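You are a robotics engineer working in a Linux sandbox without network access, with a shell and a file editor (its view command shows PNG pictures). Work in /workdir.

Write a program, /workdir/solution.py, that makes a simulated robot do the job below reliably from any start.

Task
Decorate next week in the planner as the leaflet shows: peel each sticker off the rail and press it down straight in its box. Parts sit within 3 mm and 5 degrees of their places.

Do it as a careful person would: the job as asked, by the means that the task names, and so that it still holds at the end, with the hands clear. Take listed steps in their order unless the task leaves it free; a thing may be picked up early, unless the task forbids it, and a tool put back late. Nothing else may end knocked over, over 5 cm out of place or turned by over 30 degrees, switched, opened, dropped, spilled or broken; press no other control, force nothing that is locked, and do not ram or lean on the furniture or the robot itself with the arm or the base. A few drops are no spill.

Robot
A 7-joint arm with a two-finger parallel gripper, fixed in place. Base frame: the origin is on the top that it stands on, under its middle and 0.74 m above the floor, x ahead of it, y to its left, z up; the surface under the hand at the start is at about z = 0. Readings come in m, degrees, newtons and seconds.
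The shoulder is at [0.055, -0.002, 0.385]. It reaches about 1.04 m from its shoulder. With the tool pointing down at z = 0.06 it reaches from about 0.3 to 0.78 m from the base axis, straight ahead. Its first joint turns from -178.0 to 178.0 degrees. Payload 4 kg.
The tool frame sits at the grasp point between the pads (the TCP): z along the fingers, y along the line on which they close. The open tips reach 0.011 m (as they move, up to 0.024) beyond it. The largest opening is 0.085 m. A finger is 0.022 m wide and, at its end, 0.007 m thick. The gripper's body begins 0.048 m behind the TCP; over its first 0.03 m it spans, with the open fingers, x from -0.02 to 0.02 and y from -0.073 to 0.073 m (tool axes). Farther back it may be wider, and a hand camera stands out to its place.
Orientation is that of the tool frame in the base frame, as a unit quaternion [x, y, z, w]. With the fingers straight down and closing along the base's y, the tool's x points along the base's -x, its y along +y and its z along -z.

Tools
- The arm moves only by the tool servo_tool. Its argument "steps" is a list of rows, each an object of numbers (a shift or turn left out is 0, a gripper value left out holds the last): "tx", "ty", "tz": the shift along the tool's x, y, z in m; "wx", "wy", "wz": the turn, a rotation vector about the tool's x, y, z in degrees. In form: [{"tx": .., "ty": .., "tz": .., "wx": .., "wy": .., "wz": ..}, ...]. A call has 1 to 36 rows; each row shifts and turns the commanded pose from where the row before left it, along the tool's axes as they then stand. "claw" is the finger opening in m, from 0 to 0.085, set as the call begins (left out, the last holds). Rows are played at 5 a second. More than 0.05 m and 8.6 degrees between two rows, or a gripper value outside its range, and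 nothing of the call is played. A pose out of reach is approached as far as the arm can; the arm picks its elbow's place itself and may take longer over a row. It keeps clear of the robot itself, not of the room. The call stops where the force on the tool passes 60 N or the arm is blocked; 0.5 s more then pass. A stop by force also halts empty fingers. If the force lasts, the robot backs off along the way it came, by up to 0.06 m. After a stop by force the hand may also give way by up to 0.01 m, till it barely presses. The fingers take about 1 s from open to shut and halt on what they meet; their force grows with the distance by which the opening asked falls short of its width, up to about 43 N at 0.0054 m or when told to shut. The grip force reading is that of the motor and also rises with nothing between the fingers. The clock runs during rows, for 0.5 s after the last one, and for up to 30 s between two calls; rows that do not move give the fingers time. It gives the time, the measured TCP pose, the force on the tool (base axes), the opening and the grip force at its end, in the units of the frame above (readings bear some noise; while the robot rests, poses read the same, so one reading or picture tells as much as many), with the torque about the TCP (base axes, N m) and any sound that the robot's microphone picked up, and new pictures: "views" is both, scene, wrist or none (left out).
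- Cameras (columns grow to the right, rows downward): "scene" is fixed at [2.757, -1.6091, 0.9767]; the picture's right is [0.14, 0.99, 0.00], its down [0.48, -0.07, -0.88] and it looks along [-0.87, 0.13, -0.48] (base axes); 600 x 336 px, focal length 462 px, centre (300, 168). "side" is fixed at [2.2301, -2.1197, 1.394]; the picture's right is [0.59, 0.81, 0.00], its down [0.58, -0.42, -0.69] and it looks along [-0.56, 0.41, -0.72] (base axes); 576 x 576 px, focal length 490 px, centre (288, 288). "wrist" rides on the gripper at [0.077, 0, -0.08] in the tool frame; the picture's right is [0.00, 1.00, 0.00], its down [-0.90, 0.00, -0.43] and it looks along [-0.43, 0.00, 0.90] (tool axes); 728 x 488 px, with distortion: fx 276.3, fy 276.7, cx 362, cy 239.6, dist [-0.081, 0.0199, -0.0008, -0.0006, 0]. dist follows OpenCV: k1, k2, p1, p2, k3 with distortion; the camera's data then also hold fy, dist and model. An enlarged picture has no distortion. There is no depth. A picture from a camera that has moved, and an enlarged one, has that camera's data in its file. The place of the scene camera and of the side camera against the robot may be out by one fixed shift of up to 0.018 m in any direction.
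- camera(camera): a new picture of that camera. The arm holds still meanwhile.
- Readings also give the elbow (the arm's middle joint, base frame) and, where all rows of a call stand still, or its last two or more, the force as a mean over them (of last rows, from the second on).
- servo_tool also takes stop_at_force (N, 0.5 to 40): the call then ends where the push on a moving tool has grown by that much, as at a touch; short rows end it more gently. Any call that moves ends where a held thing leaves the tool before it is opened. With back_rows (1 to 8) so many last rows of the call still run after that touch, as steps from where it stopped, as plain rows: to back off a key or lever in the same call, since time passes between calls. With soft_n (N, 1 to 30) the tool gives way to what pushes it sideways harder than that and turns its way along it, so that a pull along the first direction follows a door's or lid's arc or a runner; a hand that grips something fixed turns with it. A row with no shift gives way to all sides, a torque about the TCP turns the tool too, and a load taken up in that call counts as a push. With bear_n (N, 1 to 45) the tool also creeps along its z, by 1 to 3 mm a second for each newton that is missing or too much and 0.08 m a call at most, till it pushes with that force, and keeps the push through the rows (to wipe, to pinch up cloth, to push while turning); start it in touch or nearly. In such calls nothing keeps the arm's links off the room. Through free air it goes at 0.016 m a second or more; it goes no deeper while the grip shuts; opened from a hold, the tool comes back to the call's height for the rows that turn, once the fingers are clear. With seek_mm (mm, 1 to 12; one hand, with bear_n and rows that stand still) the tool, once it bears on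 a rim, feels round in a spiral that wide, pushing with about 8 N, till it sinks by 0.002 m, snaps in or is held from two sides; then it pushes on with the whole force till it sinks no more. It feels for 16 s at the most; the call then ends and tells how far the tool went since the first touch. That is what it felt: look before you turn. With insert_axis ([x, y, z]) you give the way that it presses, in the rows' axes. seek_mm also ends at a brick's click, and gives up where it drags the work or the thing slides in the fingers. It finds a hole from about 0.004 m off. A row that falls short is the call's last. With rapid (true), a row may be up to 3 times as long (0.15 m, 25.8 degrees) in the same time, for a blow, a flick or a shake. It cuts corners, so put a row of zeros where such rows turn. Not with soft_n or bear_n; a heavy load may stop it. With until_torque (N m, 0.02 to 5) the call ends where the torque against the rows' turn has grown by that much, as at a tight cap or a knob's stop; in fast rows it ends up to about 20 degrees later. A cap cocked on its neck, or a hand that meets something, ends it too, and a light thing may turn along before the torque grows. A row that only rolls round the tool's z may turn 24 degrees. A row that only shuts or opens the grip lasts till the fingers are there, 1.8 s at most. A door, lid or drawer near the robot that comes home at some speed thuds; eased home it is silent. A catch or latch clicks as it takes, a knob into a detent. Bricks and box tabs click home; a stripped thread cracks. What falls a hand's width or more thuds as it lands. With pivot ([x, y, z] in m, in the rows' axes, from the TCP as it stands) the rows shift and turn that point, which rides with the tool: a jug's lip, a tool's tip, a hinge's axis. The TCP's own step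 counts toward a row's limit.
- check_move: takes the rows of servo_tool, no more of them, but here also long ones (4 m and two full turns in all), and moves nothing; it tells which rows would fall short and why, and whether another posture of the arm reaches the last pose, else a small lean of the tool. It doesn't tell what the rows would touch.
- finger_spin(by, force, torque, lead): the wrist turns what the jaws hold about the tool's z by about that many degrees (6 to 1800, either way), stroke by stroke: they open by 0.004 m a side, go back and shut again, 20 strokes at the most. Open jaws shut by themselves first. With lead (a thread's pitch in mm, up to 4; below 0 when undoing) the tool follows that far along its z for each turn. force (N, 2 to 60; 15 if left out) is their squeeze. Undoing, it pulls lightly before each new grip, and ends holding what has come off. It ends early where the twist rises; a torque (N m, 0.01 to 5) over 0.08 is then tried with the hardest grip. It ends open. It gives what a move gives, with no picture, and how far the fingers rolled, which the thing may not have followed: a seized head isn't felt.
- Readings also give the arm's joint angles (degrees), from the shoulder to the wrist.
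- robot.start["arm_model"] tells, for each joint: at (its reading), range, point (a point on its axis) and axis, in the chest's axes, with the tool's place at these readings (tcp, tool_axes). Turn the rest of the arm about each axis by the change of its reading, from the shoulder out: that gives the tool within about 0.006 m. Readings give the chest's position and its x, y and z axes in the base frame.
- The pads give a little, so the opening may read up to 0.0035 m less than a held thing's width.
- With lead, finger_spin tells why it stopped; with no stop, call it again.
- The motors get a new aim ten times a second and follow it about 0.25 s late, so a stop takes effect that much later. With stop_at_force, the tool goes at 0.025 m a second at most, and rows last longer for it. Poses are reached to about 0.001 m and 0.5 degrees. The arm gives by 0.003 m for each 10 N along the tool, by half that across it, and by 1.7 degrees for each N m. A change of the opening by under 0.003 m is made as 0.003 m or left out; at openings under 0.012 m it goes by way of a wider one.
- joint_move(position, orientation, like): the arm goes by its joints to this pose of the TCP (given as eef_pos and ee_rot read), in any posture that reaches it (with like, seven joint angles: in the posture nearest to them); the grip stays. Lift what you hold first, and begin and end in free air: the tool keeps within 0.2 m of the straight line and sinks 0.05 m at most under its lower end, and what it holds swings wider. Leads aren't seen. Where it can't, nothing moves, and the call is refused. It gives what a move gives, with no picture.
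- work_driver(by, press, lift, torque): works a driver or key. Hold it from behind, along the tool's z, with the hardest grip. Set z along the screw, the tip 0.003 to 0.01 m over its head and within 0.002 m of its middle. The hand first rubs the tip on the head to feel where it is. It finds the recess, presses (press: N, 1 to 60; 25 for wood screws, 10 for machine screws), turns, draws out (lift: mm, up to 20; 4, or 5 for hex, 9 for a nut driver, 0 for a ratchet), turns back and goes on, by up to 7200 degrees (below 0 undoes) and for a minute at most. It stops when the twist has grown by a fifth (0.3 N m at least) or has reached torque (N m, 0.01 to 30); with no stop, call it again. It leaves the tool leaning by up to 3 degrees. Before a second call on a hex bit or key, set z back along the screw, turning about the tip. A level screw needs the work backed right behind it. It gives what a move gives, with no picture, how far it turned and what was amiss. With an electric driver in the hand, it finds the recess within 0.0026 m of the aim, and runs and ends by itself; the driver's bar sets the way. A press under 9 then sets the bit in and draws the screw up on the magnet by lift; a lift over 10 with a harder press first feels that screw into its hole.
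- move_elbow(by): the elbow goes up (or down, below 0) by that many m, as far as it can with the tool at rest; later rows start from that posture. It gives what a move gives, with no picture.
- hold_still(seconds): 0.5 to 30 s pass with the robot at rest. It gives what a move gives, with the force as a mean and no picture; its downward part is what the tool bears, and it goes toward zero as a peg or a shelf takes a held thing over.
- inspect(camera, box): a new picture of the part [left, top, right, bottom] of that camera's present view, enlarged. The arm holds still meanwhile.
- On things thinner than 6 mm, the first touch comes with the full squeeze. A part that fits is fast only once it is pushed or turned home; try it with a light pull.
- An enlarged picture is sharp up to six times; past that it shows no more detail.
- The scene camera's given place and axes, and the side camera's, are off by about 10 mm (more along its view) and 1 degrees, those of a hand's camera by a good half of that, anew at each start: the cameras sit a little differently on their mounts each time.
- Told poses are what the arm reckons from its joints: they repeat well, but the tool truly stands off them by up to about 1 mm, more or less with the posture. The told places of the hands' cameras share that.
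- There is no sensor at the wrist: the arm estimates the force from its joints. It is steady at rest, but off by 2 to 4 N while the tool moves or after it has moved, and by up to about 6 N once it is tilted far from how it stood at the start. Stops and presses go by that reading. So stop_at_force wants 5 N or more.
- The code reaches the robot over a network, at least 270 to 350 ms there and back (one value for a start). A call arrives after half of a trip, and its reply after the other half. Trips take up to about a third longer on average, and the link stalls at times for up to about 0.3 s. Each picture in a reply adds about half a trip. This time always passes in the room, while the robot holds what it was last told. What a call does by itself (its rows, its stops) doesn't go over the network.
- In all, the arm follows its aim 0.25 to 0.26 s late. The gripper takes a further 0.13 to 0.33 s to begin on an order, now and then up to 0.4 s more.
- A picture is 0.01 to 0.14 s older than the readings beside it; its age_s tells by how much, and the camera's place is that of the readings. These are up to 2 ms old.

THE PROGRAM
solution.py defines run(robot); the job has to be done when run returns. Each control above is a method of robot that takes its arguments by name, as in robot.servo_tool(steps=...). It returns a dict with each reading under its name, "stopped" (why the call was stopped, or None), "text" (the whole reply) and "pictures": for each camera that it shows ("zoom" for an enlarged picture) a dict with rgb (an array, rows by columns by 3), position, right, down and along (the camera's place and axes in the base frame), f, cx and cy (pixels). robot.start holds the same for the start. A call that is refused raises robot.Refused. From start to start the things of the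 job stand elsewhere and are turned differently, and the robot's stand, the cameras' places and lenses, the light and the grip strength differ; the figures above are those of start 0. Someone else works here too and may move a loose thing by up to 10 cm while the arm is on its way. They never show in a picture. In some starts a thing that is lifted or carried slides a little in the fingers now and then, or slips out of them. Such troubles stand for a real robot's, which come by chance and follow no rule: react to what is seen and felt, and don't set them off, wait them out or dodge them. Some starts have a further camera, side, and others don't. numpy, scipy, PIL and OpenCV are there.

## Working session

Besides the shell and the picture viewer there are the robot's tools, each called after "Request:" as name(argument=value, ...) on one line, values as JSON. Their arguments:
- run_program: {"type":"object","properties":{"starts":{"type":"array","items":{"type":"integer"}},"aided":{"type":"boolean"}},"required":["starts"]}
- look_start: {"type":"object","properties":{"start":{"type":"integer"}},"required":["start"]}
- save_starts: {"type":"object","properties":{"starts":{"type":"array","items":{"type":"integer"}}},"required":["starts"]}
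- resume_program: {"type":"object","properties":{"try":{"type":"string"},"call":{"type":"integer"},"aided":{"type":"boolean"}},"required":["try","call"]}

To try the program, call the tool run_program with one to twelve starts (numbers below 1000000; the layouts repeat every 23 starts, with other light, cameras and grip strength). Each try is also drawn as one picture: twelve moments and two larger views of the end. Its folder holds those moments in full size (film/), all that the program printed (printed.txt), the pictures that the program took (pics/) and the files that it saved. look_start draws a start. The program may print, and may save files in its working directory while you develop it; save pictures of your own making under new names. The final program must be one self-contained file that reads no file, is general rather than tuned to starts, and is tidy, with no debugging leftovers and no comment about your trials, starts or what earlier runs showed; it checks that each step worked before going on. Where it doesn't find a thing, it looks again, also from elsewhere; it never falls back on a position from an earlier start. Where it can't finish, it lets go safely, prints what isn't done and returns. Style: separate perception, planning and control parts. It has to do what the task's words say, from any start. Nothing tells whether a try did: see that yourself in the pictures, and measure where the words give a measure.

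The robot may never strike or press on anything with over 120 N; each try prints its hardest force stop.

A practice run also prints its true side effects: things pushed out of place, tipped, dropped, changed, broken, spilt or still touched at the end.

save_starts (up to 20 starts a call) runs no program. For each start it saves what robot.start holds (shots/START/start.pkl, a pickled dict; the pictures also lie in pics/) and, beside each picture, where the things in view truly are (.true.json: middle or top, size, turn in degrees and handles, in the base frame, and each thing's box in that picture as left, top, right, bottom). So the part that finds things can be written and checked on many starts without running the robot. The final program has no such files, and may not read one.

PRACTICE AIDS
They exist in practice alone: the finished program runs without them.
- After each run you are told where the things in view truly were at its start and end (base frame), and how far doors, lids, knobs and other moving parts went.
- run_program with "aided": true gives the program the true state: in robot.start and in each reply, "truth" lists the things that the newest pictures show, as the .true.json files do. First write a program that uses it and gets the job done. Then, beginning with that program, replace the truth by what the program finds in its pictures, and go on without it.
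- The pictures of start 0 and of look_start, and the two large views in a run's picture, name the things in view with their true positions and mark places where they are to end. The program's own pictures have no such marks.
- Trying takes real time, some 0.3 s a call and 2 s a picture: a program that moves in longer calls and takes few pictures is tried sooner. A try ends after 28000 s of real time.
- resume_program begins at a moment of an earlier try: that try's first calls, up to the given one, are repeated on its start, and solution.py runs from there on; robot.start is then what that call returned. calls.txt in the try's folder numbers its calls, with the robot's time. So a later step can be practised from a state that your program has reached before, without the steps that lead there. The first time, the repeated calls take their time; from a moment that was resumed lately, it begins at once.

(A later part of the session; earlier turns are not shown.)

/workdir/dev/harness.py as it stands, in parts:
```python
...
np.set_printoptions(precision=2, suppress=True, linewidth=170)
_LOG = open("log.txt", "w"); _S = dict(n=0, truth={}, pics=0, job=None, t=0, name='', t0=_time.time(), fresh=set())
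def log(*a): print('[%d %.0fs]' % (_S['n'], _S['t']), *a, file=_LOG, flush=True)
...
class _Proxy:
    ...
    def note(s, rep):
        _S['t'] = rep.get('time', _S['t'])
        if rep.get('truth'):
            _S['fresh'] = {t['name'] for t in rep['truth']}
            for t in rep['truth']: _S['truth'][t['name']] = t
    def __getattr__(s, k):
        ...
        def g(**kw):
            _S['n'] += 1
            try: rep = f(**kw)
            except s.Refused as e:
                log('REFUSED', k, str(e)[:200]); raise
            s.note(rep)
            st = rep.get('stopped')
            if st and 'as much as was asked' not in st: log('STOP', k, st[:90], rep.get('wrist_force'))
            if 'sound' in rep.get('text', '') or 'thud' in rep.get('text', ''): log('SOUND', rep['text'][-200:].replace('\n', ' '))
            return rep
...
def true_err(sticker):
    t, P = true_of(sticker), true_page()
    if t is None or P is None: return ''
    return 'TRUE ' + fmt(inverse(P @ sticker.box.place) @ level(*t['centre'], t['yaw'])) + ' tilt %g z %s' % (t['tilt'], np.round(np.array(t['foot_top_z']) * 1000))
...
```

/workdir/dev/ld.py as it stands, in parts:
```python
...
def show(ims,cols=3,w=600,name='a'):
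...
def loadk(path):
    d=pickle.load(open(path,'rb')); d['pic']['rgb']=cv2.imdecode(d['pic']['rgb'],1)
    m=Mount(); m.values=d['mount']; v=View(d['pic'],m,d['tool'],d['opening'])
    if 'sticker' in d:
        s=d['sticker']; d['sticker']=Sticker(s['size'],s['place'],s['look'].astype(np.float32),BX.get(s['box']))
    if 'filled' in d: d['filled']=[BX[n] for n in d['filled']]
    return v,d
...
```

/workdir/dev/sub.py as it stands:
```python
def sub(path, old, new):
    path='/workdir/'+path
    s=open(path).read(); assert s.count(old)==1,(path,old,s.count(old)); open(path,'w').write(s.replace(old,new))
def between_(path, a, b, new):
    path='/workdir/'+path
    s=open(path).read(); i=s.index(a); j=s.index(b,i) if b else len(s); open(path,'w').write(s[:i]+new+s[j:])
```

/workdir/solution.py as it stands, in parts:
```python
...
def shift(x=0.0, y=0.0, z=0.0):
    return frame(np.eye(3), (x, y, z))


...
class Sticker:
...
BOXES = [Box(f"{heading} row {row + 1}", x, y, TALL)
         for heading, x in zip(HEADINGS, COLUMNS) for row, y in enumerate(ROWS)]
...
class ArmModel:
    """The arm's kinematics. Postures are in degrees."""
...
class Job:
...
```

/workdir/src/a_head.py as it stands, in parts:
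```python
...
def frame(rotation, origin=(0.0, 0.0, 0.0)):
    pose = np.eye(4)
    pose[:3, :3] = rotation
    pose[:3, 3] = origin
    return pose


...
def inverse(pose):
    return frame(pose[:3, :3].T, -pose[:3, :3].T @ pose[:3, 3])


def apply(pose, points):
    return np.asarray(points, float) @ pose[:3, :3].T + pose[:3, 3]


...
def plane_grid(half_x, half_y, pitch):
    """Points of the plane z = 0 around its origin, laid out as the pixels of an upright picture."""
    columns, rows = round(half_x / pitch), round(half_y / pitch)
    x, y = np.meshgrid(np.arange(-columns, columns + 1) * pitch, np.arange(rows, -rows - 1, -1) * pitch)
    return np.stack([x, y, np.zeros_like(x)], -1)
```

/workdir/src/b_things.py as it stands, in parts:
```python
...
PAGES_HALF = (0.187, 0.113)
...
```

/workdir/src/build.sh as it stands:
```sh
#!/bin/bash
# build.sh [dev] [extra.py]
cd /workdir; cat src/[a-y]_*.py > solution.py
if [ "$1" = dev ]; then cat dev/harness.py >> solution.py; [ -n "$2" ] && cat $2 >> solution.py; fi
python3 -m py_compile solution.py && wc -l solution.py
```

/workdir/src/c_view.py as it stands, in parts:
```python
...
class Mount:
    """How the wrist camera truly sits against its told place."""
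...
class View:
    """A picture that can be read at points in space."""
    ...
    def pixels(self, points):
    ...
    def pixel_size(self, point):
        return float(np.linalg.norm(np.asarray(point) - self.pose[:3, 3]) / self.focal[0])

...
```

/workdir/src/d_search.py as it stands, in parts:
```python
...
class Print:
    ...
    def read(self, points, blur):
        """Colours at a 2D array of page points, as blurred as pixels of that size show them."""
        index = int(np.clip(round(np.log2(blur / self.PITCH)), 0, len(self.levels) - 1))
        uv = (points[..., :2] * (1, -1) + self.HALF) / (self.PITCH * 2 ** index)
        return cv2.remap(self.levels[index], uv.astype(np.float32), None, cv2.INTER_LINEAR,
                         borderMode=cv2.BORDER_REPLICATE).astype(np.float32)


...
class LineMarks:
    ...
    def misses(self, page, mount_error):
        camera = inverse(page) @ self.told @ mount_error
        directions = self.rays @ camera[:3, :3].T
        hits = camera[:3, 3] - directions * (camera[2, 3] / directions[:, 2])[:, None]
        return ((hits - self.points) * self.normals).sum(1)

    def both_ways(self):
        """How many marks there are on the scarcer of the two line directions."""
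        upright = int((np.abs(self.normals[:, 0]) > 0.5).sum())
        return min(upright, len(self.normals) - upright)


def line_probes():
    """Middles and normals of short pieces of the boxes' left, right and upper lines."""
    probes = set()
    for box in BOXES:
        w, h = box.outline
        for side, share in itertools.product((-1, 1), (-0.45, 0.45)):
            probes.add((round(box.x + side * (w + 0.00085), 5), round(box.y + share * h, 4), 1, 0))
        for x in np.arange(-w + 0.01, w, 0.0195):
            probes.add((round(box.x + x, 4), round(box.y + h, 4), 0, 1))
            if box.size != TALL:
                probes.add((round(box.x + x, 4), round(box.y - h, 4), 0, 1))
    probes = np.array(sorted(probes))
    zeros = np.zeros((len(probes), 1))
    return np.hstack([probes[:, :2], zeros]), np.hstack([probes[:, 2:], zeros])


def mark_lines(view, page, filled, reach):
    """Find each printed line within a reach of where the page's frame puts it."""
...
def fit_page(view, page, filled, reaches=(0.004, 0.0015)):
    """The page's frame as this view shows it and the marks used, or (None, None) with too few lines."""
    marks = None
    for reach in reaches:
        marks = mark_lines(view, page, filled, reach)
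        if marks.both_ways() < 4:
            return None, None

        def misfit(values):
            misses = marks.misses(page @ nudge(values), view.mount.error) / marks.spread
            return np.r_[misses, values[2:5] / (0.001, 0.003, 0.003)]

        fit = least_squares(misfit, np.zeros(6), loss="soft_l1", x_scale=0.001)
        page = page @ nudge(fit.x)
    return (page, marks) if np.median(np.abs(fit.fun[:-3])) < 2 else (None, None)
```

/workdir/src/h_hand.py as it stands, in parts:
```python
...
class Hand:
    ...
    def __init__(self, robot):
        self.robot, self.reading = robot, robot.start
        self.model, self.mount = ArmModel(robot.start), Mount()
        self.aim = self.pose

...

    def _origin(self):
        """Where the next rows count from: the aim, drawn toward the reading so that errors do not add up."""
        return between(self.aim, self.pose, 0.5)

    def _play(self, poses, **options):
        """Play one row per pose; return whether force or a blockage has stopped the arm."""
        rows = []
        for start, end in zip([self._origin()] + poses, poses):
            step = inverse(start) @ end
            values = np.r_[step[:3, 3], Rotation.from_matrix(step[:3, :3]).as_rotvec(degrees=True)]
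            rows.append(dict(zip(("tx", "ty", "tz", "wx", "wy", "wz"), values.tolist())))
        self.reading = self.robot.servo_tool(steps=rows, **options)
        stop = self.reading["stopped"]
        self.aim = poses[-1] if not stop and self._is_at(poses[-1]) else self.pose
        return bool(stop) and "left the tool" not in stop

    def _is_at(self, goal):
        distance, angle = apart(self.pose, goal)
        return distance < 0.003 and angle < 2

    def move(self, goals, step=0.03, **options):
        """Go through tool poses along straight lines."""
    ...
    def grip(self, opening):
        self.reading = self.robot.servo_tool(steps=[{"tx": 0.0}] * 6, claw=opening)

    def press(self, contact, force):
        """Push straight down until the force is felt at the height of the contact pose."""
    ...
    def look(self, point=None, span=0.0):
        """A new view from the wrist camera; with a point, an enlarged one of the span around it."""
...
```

Request:
run_program(starts=[0], aided=true)

```text
start 0: the program ran to its end; ended at 94 s after 34 calls; force stops 0; side effects: week blue is still touched; picture: runs/019_start0/film.png
truly, at the start (base frame, m): blue dotted sticker middle [0.204, -0.238, 0.079], turned 0.0 degrees; yellow sunflower sticker middle [0.265, -0.238, 0.079], turned 0.0 degrees; purple garland sticker middle [0.346, -0.239, 0.079], turned 0.0 degrees; green gingham sticker middle [0.427, -0.238, 0.079], turned 0.0 degrees; black night-flower sticker middle [0.488, -0.238, 0.079], turned 0.0 degrees; teal checklist sticker middle [0.549, -0.238, 0.079], turned 0.0 degrees; red pinstripe sticker middle [0.61, -0.238, 0.079], turned 0.0 degrees; orange striped sticker middle [0.692, -0.239, 0.079],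 turned 0.0 degrees; pink paw-print sticker middle [0.773, -0.238, 0.079], turned 0.0 degrees; brown leopard sticker middle [0.834, -0.238, 0.079], turned 0.0 degrees; open weekly planner middle [0.52, -0.402, 0.024], turned 0.0 degrees; sticker board middle [0.52, -0.36, 0.04], turned 0.0 degrees
truly, at the end (base frame, m): blue dotted sticker middle [0.643, -0.432, 0.218], turned 0.0 degrees; yellow sunflower sticker middle [0.265, -0.238, 0.079], turned 0.0 degrees; purple garland sticker middle [0.346, -0.239, 0.079], turned 0.0 degrees; black night-flower sticker middle [0.489, -0.238, 0.079], turned 0.0 degrees; teal checklist sticker middle [0.55, -0.238, 0.079], turned 0.0 degrees; red pinstripe sticker middle [0.611, -0.238, 0.079], turned 0.0 degrees; orange striped sticker middle [0.692, -0.239, 0.079], turned 0.0 degrees; pink paw-print sticker middle [0.773, -0.238, 0.079], turned 0.0 degrees; brown leopard sticker middle [0.834, -0.238, 0.079], turned 0.0 degrees; open weekly planner middle [0.52, -0.402, 0.024], turned 0.0 degrees; sticker board middle [0.52, -0.36, 0.04], turned 0.0 degrees
Stopped: the planner has moved
```

```bash
cd /workdir; sed -n '/=====/,$p' runs/019_start0/log.txt
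```

```text
[20 50s] ===== blue real 78
[20 50s] plan 0/45 side 1 tilts 35/65/88 [-99.  64.   0.  96. -36.  82. 104.]
[24 65s] on rail (-315.7 164.2 59.0 | 0.0)
[28 76s] still True 0.65
[31 86s] peeled gap 0.0004
[33 91s] TROUBLE the planner has moved
[34 93s] end real 153
```

```bash
cd /workdir; ls runs/019_start0/pics | tail -4; cp runs/019_start0/pics/033_wrist.png pics/a.png
```

```text
038_wrist.json
038_wrist.png
045_wrist.json
045_wrist.pngcp: cannot stat 'runs/019_start0/pics/033_wrist.png': No such file or directory
```

View /workdir/pics/a.png

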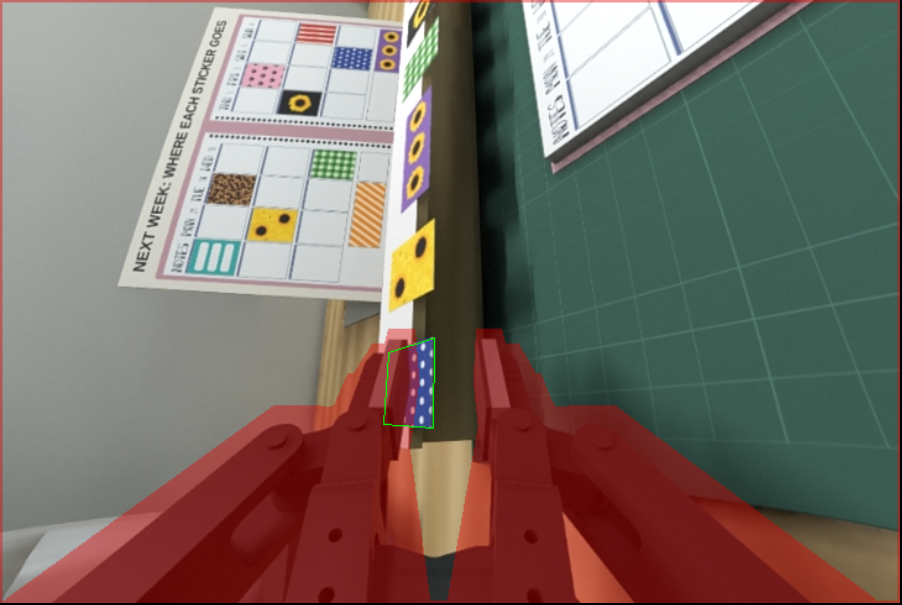

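View /workdir/runs/019_start0/pics/045_wrist.png

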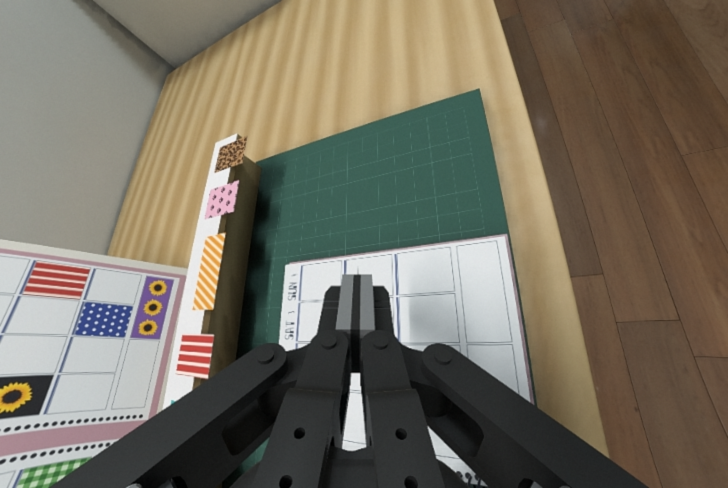

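```bash
cd /workdir/dev; cat ../runs/019_start0/pics/045_wrist.json; echo; cat >> ld.py <<'EOF'
import json
_CAM=frame(np.column_stack([(0,1,0),(-0.9026,0,-0.4305),(-0.4305,0,0.9026)]),(0.077,0,-0.08))
def loadp(path,mount,opening=0.0):
    j=json.load(open(path+'.json')); j['rgb']=cv2.imread(path+'.png')[:,:,::-1]
    m=Mount(); m.values=mount
    v=View(j,m); return View(j,m,v.told@inverse(_CAM),opening)
def overlay(v,P,marks=None):
    im=v.rgb.copy(); im[v.clear==0]=im[v.clear==0]*0.6+np.array([90,0,0])
    if marks is not None:
        for p,n in zip(v.pixels(apply(P,marks.points)),marks.normals): cv2.circle(im,tuple(np.round(p).astype(int)),2,(0,200,0) if n[0] else (255,0,255),-1)
    return im
EOF
cat > t21.py <<'EOF'
exec(open('ld.py').read())
_,d=loadk('../runs/019_start0/024_onrail.pkl')
v=loadp('../runs/019_start0/pics/045_wrist',d['mount'])
m=mark_lines(v,d['page'],[],0.004); print(len(m.rays),m.both_ways(),m.misses(d['page'],v.mount.error)*1000)
show([overlay(v,d['page'],m)[180:,200:600]],1,900)
EOF
python3 t21.py
```

```text
{"position": [0.6307, -0.4931, 0.2585], "right": [-0.0003, -0.9076, -0.4198], "down": [-0.9422, 0.141, -0.3042], "along": [0.3352, 0.3954, -0.8551], "f": 276.3, "cx": 362.0, "cy": 239.6, "fy": 276.7, "dist": [-0.081, 0.0199, -0.0008, -0.0006, 0], "model": "radial", "age_s": 0.098}
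15 3 [0.0278 0.0618 0.0326 0.042  0.1285 0.5919 0.5293 0.5304 0.0286 0.0626 0.7299 0.0064 0.1541 0.2549 0.7192]
```

View /workdir/pics/a.png

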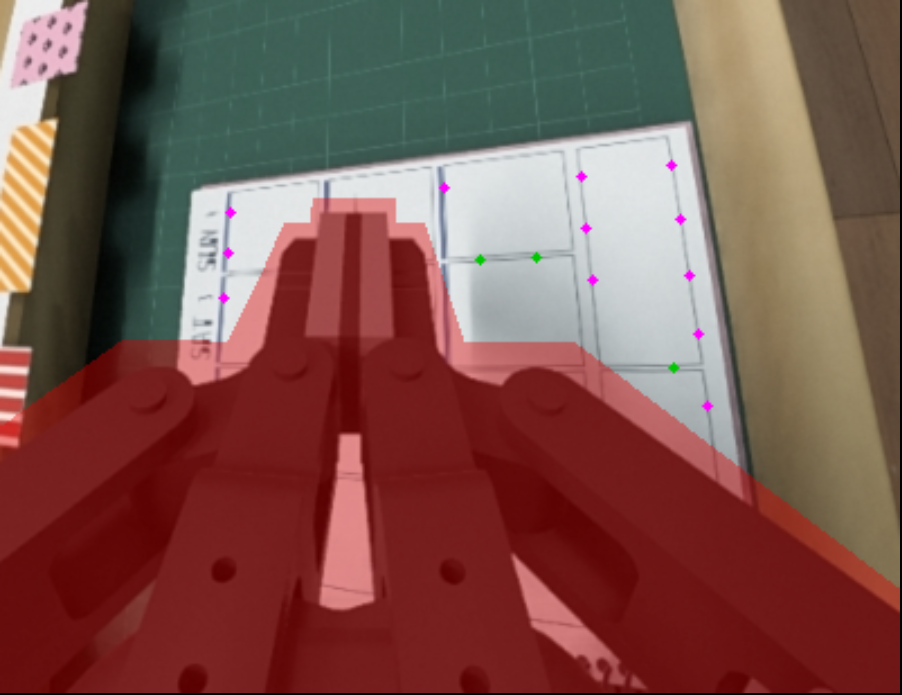

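```bash
cd /workdir; python3 - <<'EOF'
exec(open('/workdir/dev/sub.py').read())
sub('src/d_search.py','''            probes.add((round(box.x + side * (w + 0.00085), 5), round(box.y + share * h, 4), 1, 0))''','''            x = np.clip(box.x + side * (w + 0.00085), 0.005 - PAGES_HALF[0], PAGES_HALF[0] - 0.005)
            probes.add((round(x, 5), round(box.y + share * h, 4), 1, 0))''')
sub('src/d_search.py','marks.both_ways() < 4','marks.both_ways() < 2 or len(marks.rays) < 8')
sub('src/h_hand.py','''    def _play(self, poses, **options):
        """Play one row per pose; return whether force or a blockage has stopped the arm."""
        rows = []
        for start, end in zip([self._origin()] + poses, poses):''','''    def _play(self, poses, **options):
        """Play one row per pose; return whether force or a blockage has stopped the arm."""
        rows = []
        for start, end in zip([self._origin()] + poses, poses):''')
sub('dev/harness.py','''            _S['n'] += 1
''','''            _S['n'] += 1; t0, c0 = _time.time(), _time.process_time()
''')
sub('dev/harness.py','''            s.note(rep)
            st =''','''            s.note(rep); print(_S['n'], k, len(kw.get('steps', [])), 'sim %.1f' % _S['t'], 'at %.1f took %.1f cpu %.1f' % (t0 - _S['t0'], _time.time() - t0, c0), rep.get('eef_pos'), rep.get('wrist_force'), rep.get('finger_gap'), (rep.get('stopped') or '')[:50], file=_CALLS, flush=True)
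            st =''')
sub('dev/harness.py','_LOG = open("log.txt", "w");','_LOG = open("log.txt", "w"); _CALLS = open("mycalls.txt", "w");')
EOF
cd dev; python3 t21.py; cd ..; src/build.sh dev; (for i in $(seq 1 30); do sleep 10; top -b -n1 | head -12 | tail -6; done > /tmp/top.txt 2>&1 &)
```

```text
22 10 [0.0278 0.0618 0.0326 0.042  0.1285 0.5919 0.5293 0.5304 0.0286 0.0626 0.7299 0.0064 0.1541 0.2549 0.7192 0.5734 0.5169 0.5252 0.6452 0.5057 0.6901 0.652 ]
1437 solution.py
```

Request:
run_program(starts=[0], aided=true)

```text
start 0: the program ran to its end; ended at 184 s after 66 calls; force stops 0; side effects: none; picture: runs/020_start0/film.png
truly, at the start (base frame, m): blue dotted sticker middle [0.204, -0.238, 0.079], turned 0.0 degrees; yellow sunflower sticker middle [0.265, -0.238, 0.079], turned 0.0 degrees; purple garland sticker middle [0.346, -0.239, 0.079], turned 0.0 degrees; green gingham sticker middle [0.427, -0.238, 0.079], turned 0.0 degrees; black night-flower sticker middle [0.488, -0.238, 0.079], turned 0.0 degrees; teal checklist sticker middle [0.549, -0.238, 0.079], turned 0.0 degrees; red pinstripe sticker middle [0.61, -0.238, 0.079], turned 0.0 degrees; orange striped sticker middle [0.692, -0.239, 0.079], turned 0.0 degrees; pink paw-print sticker middle [0.773, -0.238, 0.079], turned 0.0 degrees; brown leopard sticker middle [0.834, -0.238, 0.079], turned 0.0 degrees; open weekly planner middle [0.52, -0.402, 0.024], turned 0.0 degrees; sticker board middle [0.52, -0.36, 0.04], turned 0.0 degrees
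truly, at the end (base frame, m): blue dotted sticker middle [0.644, -0.442, 0.02], turned 1.0 degrees; yellow sunflower sticker middle [0.265, -0.238, 0.079], turned 0.0 degrees; purple garland sticker middle [0.346, -0.239, 0.079], turned 0.0 degrees; black night-flower sticker middle [0.489, -0.238, 0.079], turned 0.0 degrees; teal checklist sticker middle [0.55, -0.238, 0.079], turned 0.0 degrees; red pinstripe sticker middle [0.611, -0.238, 0.079], turned 0.0 degrees; orange striped sticker middle [0.692, -0.239, 0.079], turned 0.0 degrees; pink paw-print sticker middle [0.773, -0.238, 0.079], turned 0.0 degrees; brown leopard sticker middle [0.834, -0.238, 0.079], turned 0.0 degrees; open weekly planner middle [0.52, -0.402, 0.024], turned 0.0 degrees; sticker board middle [0.52, -0.36, 0.04], turned 0.0 degrees
Stopped: the page is not felt where it should be
```

```bash
cd /workdir; sed -n '/=====/,$p' runs/020_start0/log.txt; sed -n '50,62p' /tmp/top.txt
```

```text
[20 51s] ===== blue real 80
[20 51s] plan 0/45 side 1 tilts 35/65/88 [-100.   64.    0.   96.  -37.   81.  104.]
[24 65s] on rail (-315.7 164.2 59.0 | 0.0)
[28 76s] still True 0.66
[31 86s] peeled gap 0.0004
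[36 99s] laid  0.81 (0.4 2.3 -0.0 | 0.4) TRUE (0.0 9.7 8.0 | 0.0) tilt 0 z [20. 36.] page (0.2 -0.4 0.1 | -0.0) n31
[40 113s] laid  0.75 (0.3 -1.7 0.0 | 0.4) TRUE (0.0 5.7 8.0 | 0.0) tilt 0 z [20. 36.] page (0.2 -0.5 0.2 | -0.0) n31
[44 127s] laid  0.77 (1.1 1.2 0.0 | -1.2) TRUE (1.0 8.7 8.0 | -1.0) tilt 0 z [20. 36.] page (0.2 -0.1 0.2 | -0.0) n31
[48 141s] laid  0.76 (0.0 -0.5 0.0 | 1.2) TRUE (0.0 6.7 8.0 | 1.0) tilt 0 z [20. 36.] page (0.3 -0.4 0.2 | -0.0) n31
[53 152s] lies  0.52 (2.5 3.5 0.0 | -0.8) TRUE (0.0 3.7 1.0 | 1.0) tilt 2 z [20. 23.] page (0.4 -0.3 0.2 | -0.0) n28
[65 181s] TROUBLE the page is not felt where it should be
[66 184s] end real 434
 3119 agent     20   0  588196 166644  60584 R  94.2   4.1   0:06.76 python3.13
    1 root      10 -10   65980  13700   9900 S   0.0   0.3   0:19.06 process_a+
    2 root      20   0       0      0      0 S   0.0   0.0   0:00.00 kthreadd
    3 root      20   0       0      0      0 S   0.0   0.0   0:00.00 pool_work+
    4 root       0 -20       0      0      0 I   0.0   0.0   0:00.00 kworker/R+
  PID USER      PR  NI    VIRT    RES    SHR S  %CPU  %MEM     TIME+ COMMAND
    1 root      10 -10   65980  13700   9900 S   5.0   0.3   0:19.09 process_a+
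    2 root      20   0       0      0      0 S   0.0   0.0   0:00.00 kthreadd
    3 root      20   0       0      0      0 S   0.0   0.0   0:00.00 pool_work+
    4 root       0 -20       0      0      0 I   0.0   0.0   0:00.00 kworker/R+
    5 root       0 -20       0      0      0 I   0.0   0.0   0:00.00 kworker/R+
  PID USER      PR  NI    VIRT    RES    SHR S  %CPU  %MEM     TIME+ COMMAND
 3119 agent     20   0  586960 166348  61308 S  29.7   4.1   0:09.23 python3.13
```

```bash
cd /workdir; sed -n '20,70p' runs/020_start0/mycalls.txt | cut -c1-150
```

```text
20 camera 0 sim 50.7 at 76.6 took 2.0 cpu 7.9 None None None 
21 joint_move 0 sim 59.0 at 79.9 took 8.3 cpu 9.2 [0.4283, -0.3785, 0.2345] [0.8, 0.8, -0.1] 0.0852 
22 joint_move 0 sim 65.3 at 88.2 took 7.2 cpu 9.2 [0.1642, -0.306, 0.1806] [1.3, 0.2, 1.3] 0.0852 
23 camera 0 sim 65.3 at 95.4 took 2.2 cpu 9.2 None None None 
24 inspect 0 sim 65.3 at 97.5 took 1.7 cpu 9.3 None None None 
25 joint_move 0 sim 70.0 at 99.3 took 3.4 cpu 9.4 [0.1939, -0.2956, 0.146] [2.9, 2.7, 1.4] 0.0852 
26 servo_tool 6 sim 72.9 at 102.7 took 2.3 cpu 9.4 [0.194, -0.2955, 0.1458] [2.9, 2.7, 1.4] 0.0252 
27 servo_tool 7 sim 76.1 at 105.0 took 3.8 cpu 9.4 [0.194, -0.2944, 0.0957] [2.0, 2.2, 1.2] 0.0256 
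28 camera 0 sim 76.1 at 108.7 took 1.6 cpu 9.4 None None None 
29 servo_tool 6 sim 78.8 at 110.3 took 3.0 cpu 9.5 [0.1938, -0.2693, 0.0957] [2.8, 2.0, 0.8] 0.0256 
30 servo_tool 6 sim 81.7 at 113.4 took 6.2 cpu 9.5 [0.1941, -0.269, 0.0961] [1.8, 2.1, 1.9] 0.0004 
31 servo_tool 18 sim 86.2 at 119.6 took 12.5 cpu 9.5 [0.194, -0.263, 0.1396] [2.4, 2.0, -0.1] 0.0004 
32 servo_tool 16 sim 90.3 at 132.1 took 10.7 cpu 9.5 [0.6349, -0.447, 0.1558] [2.5, -0.4, 0.6] 0.0004 
33 camera 0 sim 90.3 at 142.8 took 2.4 cpu 9.5 None None None 
34 servo_tool 3 sim 92.6 at 145.3 took 3.9 cpu 9.6 [0.634, -0.4473, 0.082] [1.8, 1.0, -0.2] 0.0004 
35 servo_tool 26 sim 99.0 at 149.2 took 23.9 cpu 9.6 [0.6343, -0.4529, 0.051] [1.1, 2.3, 1.6] 0.0004 
36 camera 0 sim 99.0 at 173.1 took 3.7 cpu 9.6 None None None 
37 servo_tool 26 sim 106.0 at 177.2 took 28.7 cpu 10.0 [0.6344, -0.4468, 0.0812] [2.5, 1.5, -0.3] 0.0004 
38 servo_tool 1 sim 107.1 at 205.9 took 3.7 cpu 10.0 [0.6341, -0.4488, 0.0803] [2.0, 1.8, 0.0] 0.0004 
39 servo_tool 25 sim 112.9 at 209.6 took 19.2 cpu 10.0 [0.6336, -0.4566, 0.0507] [2.2, 1.1, 1.9] 0.0004 
40 camera 0 sim 112.9 at 228.8 took 3.0 cpu 10.1 None None None 
41 servo_tool 26 sim 120.1 at 232.2 took 19.1 cpu 10.5 [0.6339, -0.4491, 0.0809] [0.9, 1.5, 0.2] 0.0004 
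42 servo_tool 1 sim 121.2 at 251.3 took 2.2 cpu 10.5 [0.6331, -0.4472, 0.0814] [1.5, 1.9, 0.8] 0.0004 
43 servo_tool 25 sim 127.1 at 253.5 took 17.4 cpu 10.5 [0.634, -0.4538, 0.0507] [2.9, 1.0, 0.6] 0.0004 
44 camera 0 sim 127.1 at 271.0 took 3.3 cpu 10.6 None None None 
45 servo_tool 26 sim 134.2 at 274.8 took 31.3 cpu 11.1 [0.6336, -0.4478, 0.081] [0.9, 1.0, 0.4] 0.0004 
46 servo_tool 1 sim 135.3 at 306.1 took 3.6 cpu 11.1 [0.6322, -0.4489, 0.0808] [1.4, 1.6, 0.3] 0.0004 
47 servo_tool 25 sim 141.2 at 309.7 took 26.3 cpu 11.1 [0.6328, -0.4555, 0.0504] [1.5, 3.3, 0.3] 0.0004 
48 camera 0 sim 141.2 at 335.9 took 4.5 cpu 11.1 None None None 
49 servo_tool 8 sim 144.6 at 340.9 took 14.5 cpu 11.6 [0.6325, -0.4569, 0.0497] [0.7, 0.9, 0.3] 0.0004 stopped in row 7: the force on the tool changed
50 servo_tool 6 sim 147.1 at 355.4 took 9.8 cpu 11.6 [0.6327, -0.4566, 0.0497] [1.7, -0.4, 0.3] 0.0127 
51 servo_tool 10 sim 150.0 at 365.2 took 6.6 cpu 11.6 [0.6319, -0.4751, 0.0506] [1.0, 1.6, -0.1] 0.0127 
52 servo_tool 2 sim 152.0 at 371.7 took 3.4 cpu 11.6 [0.6326, -0.4758, 0.1092] [1.8, 0.9, 0.3] 0.0127 
53 camera 0 sim 152.0 at 375.1 took 1.7 cpu 11.6 None None None 
54 servo_tool 6 sim 156.5 at 377.4 took 4.7 cpu 12.2 [0.6326, -0.4758, 0.1092] [1.9, 1.0, 0.1] 0.0 
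55 joint_move 0 sim 158.9 at 382.1 took 3.5 cpu 12.2 [0.6335, -0.5216, 0.2355] [1.6, 0.9, 0.6] 0.0 
56 joint_move 0 sim 164.2 at 385.7 took 8.1 cpu 12.2 [0.6634, -0.4435, 0.2189] [0.2, -0.2, -0.8] 0.0 
57 joint_move 0 sim 165.7 at 393.8 took 2.2 cpu 12.2 [0.6401, -0.4264, 0.0965] [0.9, 0.0, 0.8] 0.0 
58 servo_tool 2 sim 167.2 at 396.0 took 2.8 cpu 12.2 [0.6397, -0.4258, 0.0528] [-0.1, -0.6, 0.7] 0.0 
59 servo_tool 12 sim 170.5 at 398.8 took 8.5 cpu 12.2 [0.64, -0.426, 0.0464] [-0.1, 1.0, 1.3] 0.0 stopped in row 12: the force on the tool changed b
60 servo_tool 1 sim 171.6 at 407.3 took 3.3 cpu 12.2 [0.6401, -0.4256, 0.0523] [0.8, 0.0, 1.1] 0.0 
61 servo_tool 1 sim 172.6 at 410.6 took 1.6 cpu 12.2 [0.6583, -0.4265, 0.051] [0.6, 0.3, -0.1] 0.0 
62 servo_tool 11 sim 175.8 at 412.2 took 5.8 cpu 12.2 [0.6592, -0.4263, 0.046] [0.1, 0.4, 1.5] 0.0 stopped in row 11: the force on the tool changed b
63 servo_tool 1 sim 176.9 at 418.0 took 2.8 cpu 12.2 [0.659, -0.4262, 0.0517] [-0.8, -0.4, -0.8] 0.0 
64 servo_tool 1 sim 178.0 at 420.8 took 1.6 cpu 12.2 [0.6582, -0.4426, 0.0515] [0.4, 0.7, 0.0] 0.0 
65 servo_tool 11 sim 181.1 at 422.4 took 5.0 cpu 12.2 [0.6598, -0.4432, 0.046] [-3.5, 2.5, 8.5] 0.0 
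66 servo_tool 11 sim 184.2 at 427.4 took 6.6 cpu 12.3 [0.6579, -0.4438, 0.2433] [0.3, -0.3, -0.1] 0.0 
```

```bash
cd /workdir; python3 - <<'EOF'
exec(open('/workdir/dev/sub.py').read())
between_('src/h_hand.py','    def _origin(self):','    def _is_at(','''    def _play(self, poses, **options):
        """Play one row per pose; return whether force or a blockage has stopped the arm."""
        rows = []
        for start, end in zip([self.aim] + poses, poses):
            step = inverse(start) @ end
            values = np.r_[step[:3, 3], Rotation.from_matrix(step[:3, :3]).as_rotvec(degrees=True)]
            rows.append(dict(zip(("tx", "ty", "tz", "wx", "wy", "wz"), values.tolist())))
        self.reading = self.robot.servo_tool(steps=rows, **options)
        stop = self.reading["stopped"]
        self.aim = poses[-1] if not stop and self._is_at(poses[-1]) else self.pose
        return bool(stop) and "left the tool" not in stop

''')
s=open('src/h_hand.py').read().replace('self._origin()','self.aim'); open('src/h_hand.py','w').write(s)
EOF
cat > dev/resume_base.py <<'EOF'

# ---- resumed experiment support
def restore(robot, path, start_no):
    d = pickle.load(open(path, 'rb'))
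    st0 = pickle.load(open('/workdir/shots/%d/start.pkl' % (start_no % 23), 'rb'))
    robot = _Proxy(robot)
    if 'arm_model' not in robot.start: robot.start = {**st0, **robot.start}; own = ArmModel(st0)
    else: own = None
    job = Job(robot)
    if own: job.hand.model = own
    job.hand.mount.values = d['mount']; job.page = d['page']
    BX = {b.name: b for b in BOXES}
    s = d['sticker']; s = Sticker(s['size'], s['place'], s['look'].astype(np.float32), BX[s['box']])
    for t in d['truth']: _S['truth'].setdefault(t['name'], t)
    return job, s, d
def snap(job, s, tag, part=None, zoom=True):
    h = job.hand
    v = h.look((job.page @ s.box.place)[:3, 3], 0.09) if zoom and False else h.look()
    log(tag, true_err(s), 'tcp', (inverse(job.page @ s.box.place) @ h.pose)[:3, 3] * 1000, h.reading['wrist_force'], h.opening)
    c = np.round(v.pixels(apply(h.pose, (0, 0, 0.024)))).astype(int)
    im = v.rgb[max(c[1] - 90, 0):c[1] + 90, c[0] - 120:c[0] + 120, ::-1].astype(np.uint8)
    cv2.imwrite('s%02d_%s.png' % (_S['n'], tag), cv2.resize(im, None, fx=2, fy=2, interpolation=cv2.INTER_CUBIC))
EOF
cat > dev/e1.py <<'EOF'
def run(robot):
    job, s, d = restore(robot, '/workdir/runs/020_start0/048_laid.pkl', 0)
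    h = job.hand; B = job.page @ s.box.place
    snap(job, s, 'start')
    h.press(h.pose, 10); snap(job, s, 'press')
    h.grip(0.013); snap(job, s, 'open')
    for i in range(4):
        h.move([shift(*(B[:3, :3] @ (0, -0.005, 0.0005))) @ h.aim], 0.002); snap(job, s, 'back%d' % i)
    h.move([shift(z=0.06) @ h.aim]); snap(job, s, 'up')
EOF
cat > dev/bx.sh <<'EOF'
#!/bin/bash
cd /workdir; cat src/[a-y]_*.py dev/harness.py dev/resume_base.py "$@" > solution.py; python3 -m py_compile solution.py
EOF
chmod +x dev/bx.sh; dev/bx.sh dev/e1.py; sed -n '45,49p' runs/020_start0/calls.txt
```

```text
45 134.2 s servo_tool
46 135.3 s servo_tool
47 141.2 s servo_tool
48 141.6 s camera
49 144.6 s servo_tool
```

Request:
resume_program(try="020_start0", call=47, aided=true)

```text
start 0: the program ran to its end; ended at 158 s after 15 calls; force stops 0; side effects: none; picture: runs/021_start0/film.png
truly, at the start (base frame, m): blue dotted sticker middle [0.204, -0.238, 0.079], turned 0.0 degrees; yellow sunflower sticker middle [0.265, -0.238, 0.079], turned 0.0 degrees; purple garland sticker middle [0.346, -0.239, 0.079], turned 0.0 degrees; green gingham sticker middle [0.427, -0.238, 0.079], turned 0.0 degrees; black night-flower sticker middle [0.488, -0.238, 0.079], turned 0.0 degrees; teal checklist sticker middle [0.549, -0.238, 0.079], turned 0.0 degrees; red pinstripe sticker middle [0.61, -0.238, 0.079], turned 0.0 degrees; orange striped sticker middle [0.692, -0.239, 0.079], turned 0.0 degrees; pink paw-print sticker middle [0.773, -0.238, 0.079], turned 0.0 degrees; brown leopard sticker middle [0.834, -0.238, 0.079], turned 0.0 degrees; open weekly planner middle [0.52, -0.402, 0.024], turned 0.0 degrees; sticker board middle [0.52, -0.36,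 0.04], turned 0.0 degrees
truly, at the end (base frame, m): blue dotted sticker middle [0.644, -0.446, 0.02], turned 1.0 degrees; purple garland sticker middle [0.346, -0.239, 0.079], turned 0.0 degrees; black night-flower sticker middle [0.489, -0.238, 0.079], turned 0.0 degrees; teal checklist sticker middle [0.55, -0.238, 0.079], turned 0.0 degrees; red pinstripe sticker middle [0.611, -0.238, 0.079], turned 0.0 degrees; orange striped sticker middle [0.692, -0.239, 0.079], turned 0.0 degrees; pink paw-print sticker middle [0.773, -0.238, 0.079], turned 0.0 degrees; brown leopard sticker middle [0.834, -0.238, 0.079], turned 0.0 degrees; open weekly planner middle [0.52, -0.402, 0.024], turned 0.0 degrees; sticker board middle [0.52, -0.36, 0.04], turned 0.0 degrees
```

```bash
cd /workdir; d=$(ls -d runs/* | tail -1); cat $d/log.txt; cat dev/mont.py
```

```text
[1 141s] start TRUE (0.0 6.7 8.0 | 1.0) tilt 0 z [20. 36.] tcp [-10.39 -10.17  29.83] [1.5, 3.3, 0.3] 0.0004
[3 144s] press TRUE (0.0 6.7 8.0 | 1.0) tilt 0 z [20. 36.] tcp [-10.69 -11.57  29.33] [1.7, 1.2, 0.6] 0.0004
[5 147s] open TRUE (0.0 3.7 10.0 | 1.0) tilt 25 z [20. 40.] tcp [-10.29 -11.07  29.23] [1.9, 0.8, 0.6] 0.0127
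[7 149s] back0 TRUE (0.0 0.7 7.0 | 1.0) tilt 16 z [20. 34.] tcp [-10.89 -16.07  29.23] [1.9, 1.0, 0.2] 0.0127
[9 152s] back1 TRUE (0.0 -0.3 0.0 | 1.0) tilt 0 z [20. 21.] tcp [-10.3  -21.37  30.63] [2.2, 0.6, 0.2] 0.0127
[11 154s] back2 TRUE (0.0 -0.3 0.0 | 1.0) tilt 0 z [20. 21.] tcp [-10.5  -25.87  30.73] [0.9, 0.6, 0.2] 0.0127
[13 156s] back3 TRUE (0.0 -0.3 0.0 | 1.0) tilt 0 z [20. 21.] tcp [-10.2  -30.77  31.83] [2.0, 0.9, 0.3] 0.0127
[15 158s] up TRUE (0.0 -0.3 0.0 | 1.0) tilt 0 z [20. 21.] tcp [ -9.8  -30.97  91.83] [0.5, 0.7, -0.4] 0.0127
import sys,cv2,numpy as np
d=sys.argv[1]; cols=int(sys.argv[2]); w=int(sys.argv[3]); ims=[]
for n in sys.argv[4:]:
    im=cv2.imread(f'{d}/{n}.png')
    if im is None: continue
    im=cv2.resize(im,(w,int(im.shape[0]*w/im.shape[1])),interpolation=cv2.INTER_AREA); cv2.putText(im,n.split('/')[-1],(4,16),0,0.55,(0,0,255),2); ims.append(im)
h=max(i.shape[0] for i in ims)
ims=[cv2.copyMakeBorder(i,0,h-i.shape[0],0,0,0) for i in ims]
while len(ims)%cols: ims.append(ims[0]*0)
cv2.imwrite('/workdir/pics/a.png',np.vstack([np.hstack(ims[i:i+cols]) for i in range(0,len(ims),cols)]))
```

```bash
cd /workdir; python3 dev/mont.py runs/021_start0 3 420 s01_start s03_press s05_open s07_back0 s09_back1 s15_up; cat runs/021_start0/mycalls.txt | cut -c1-140 | head -8
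```

```text
1 camera 0 sim 141.2 at 335.3 took 3.8 cpu 0.8 None None None 
2 servo_tool 7 sim 144.3 at 339.0 took 11.2 cpu 0.8 [0.6325, -0.4568, 0.0497] [1.7, 1.2, 0.6] 0.0004 stopped in row 7: the force on the tool
3 camera 0 sim 144.3 at 350.2 took 3.6 cpu 0.9 None None None 
4 servo_tool 6 sim 147.4 at 353.9 took 11.3 cpu 0.9 [0.6329, -0.4563, 0.0496] [1.9, 0.8, 0.6] 0.0127 
5 camera 0 sim 147.4 at 365.2 took 2.4 cpu 0.9 None None None 
6 servo_tool 3 sim 149.4 at 367.6 took 5.5 cpu 0.9 [0.6323, -0.4613, 0.0496] [1.9, 1.0, 0.2] 0.0127 
7 camera 0 sim 149.4 at 373.1 took 2.8 cpu 0.9 None None None 
8 servo_tool 3 sim 151.5 at 375.9 took 4.2 cpu 1.0 [0.6329, -0.4666, 0.051] [2.2, 0.6, 0.2] 0.0127 
```

View /workdir/pics/a.png

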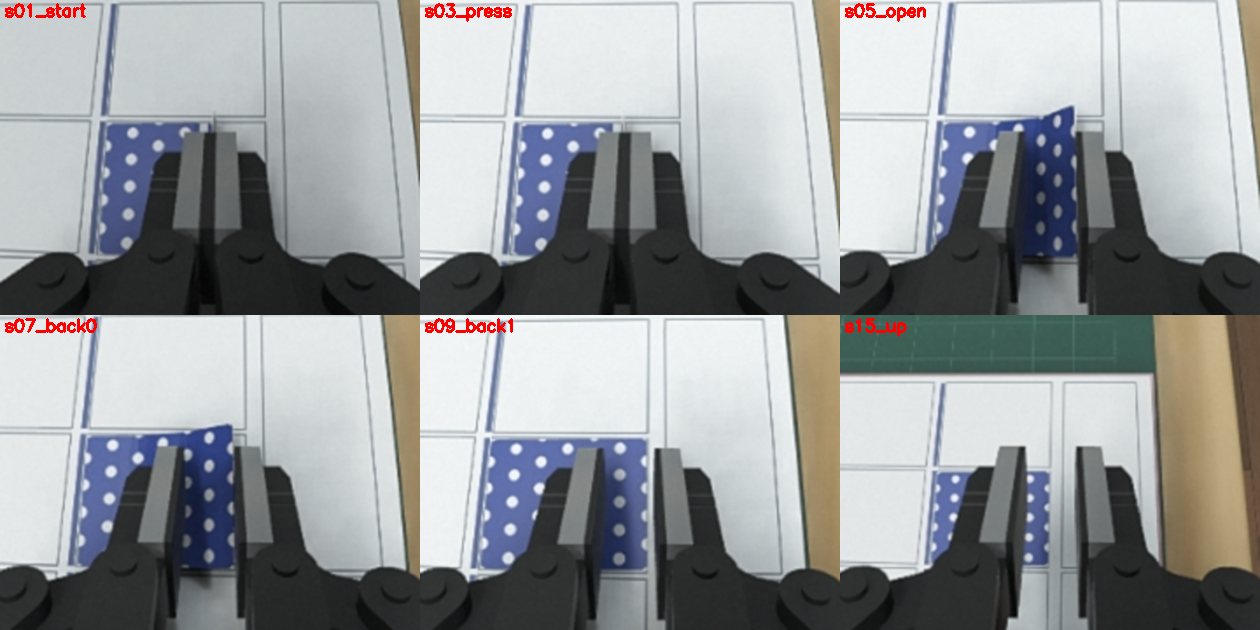

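```bash
cd /workdir/dev; cat > t22.py <<'EOF'
exec(open('ld.py').read())
ims=[]
for p in sys.argv[1:]:
    v,d=loadk(p); s=d['sticker']; B=d['page']@s.box.place
    c=np.round(v.pixels(B[:3,3])).astype(int); r=int(0.05/v.pixel_size(B[:3,3]))
    ims.append(v.rgb[max(c[1]-r,0):c[1]+r,max(c[0]-r,0):c[0]+r])
    ims.append(v.read(apply(B,plane_grid(0.05,0.05,0.00025)))[0])
show(ims,4,330)
EOF
python3 t22.py ../runs/020_start0/048_laid.pkl ../runs/020_start0/053_lies.pkl
```

```text
(no output)
```

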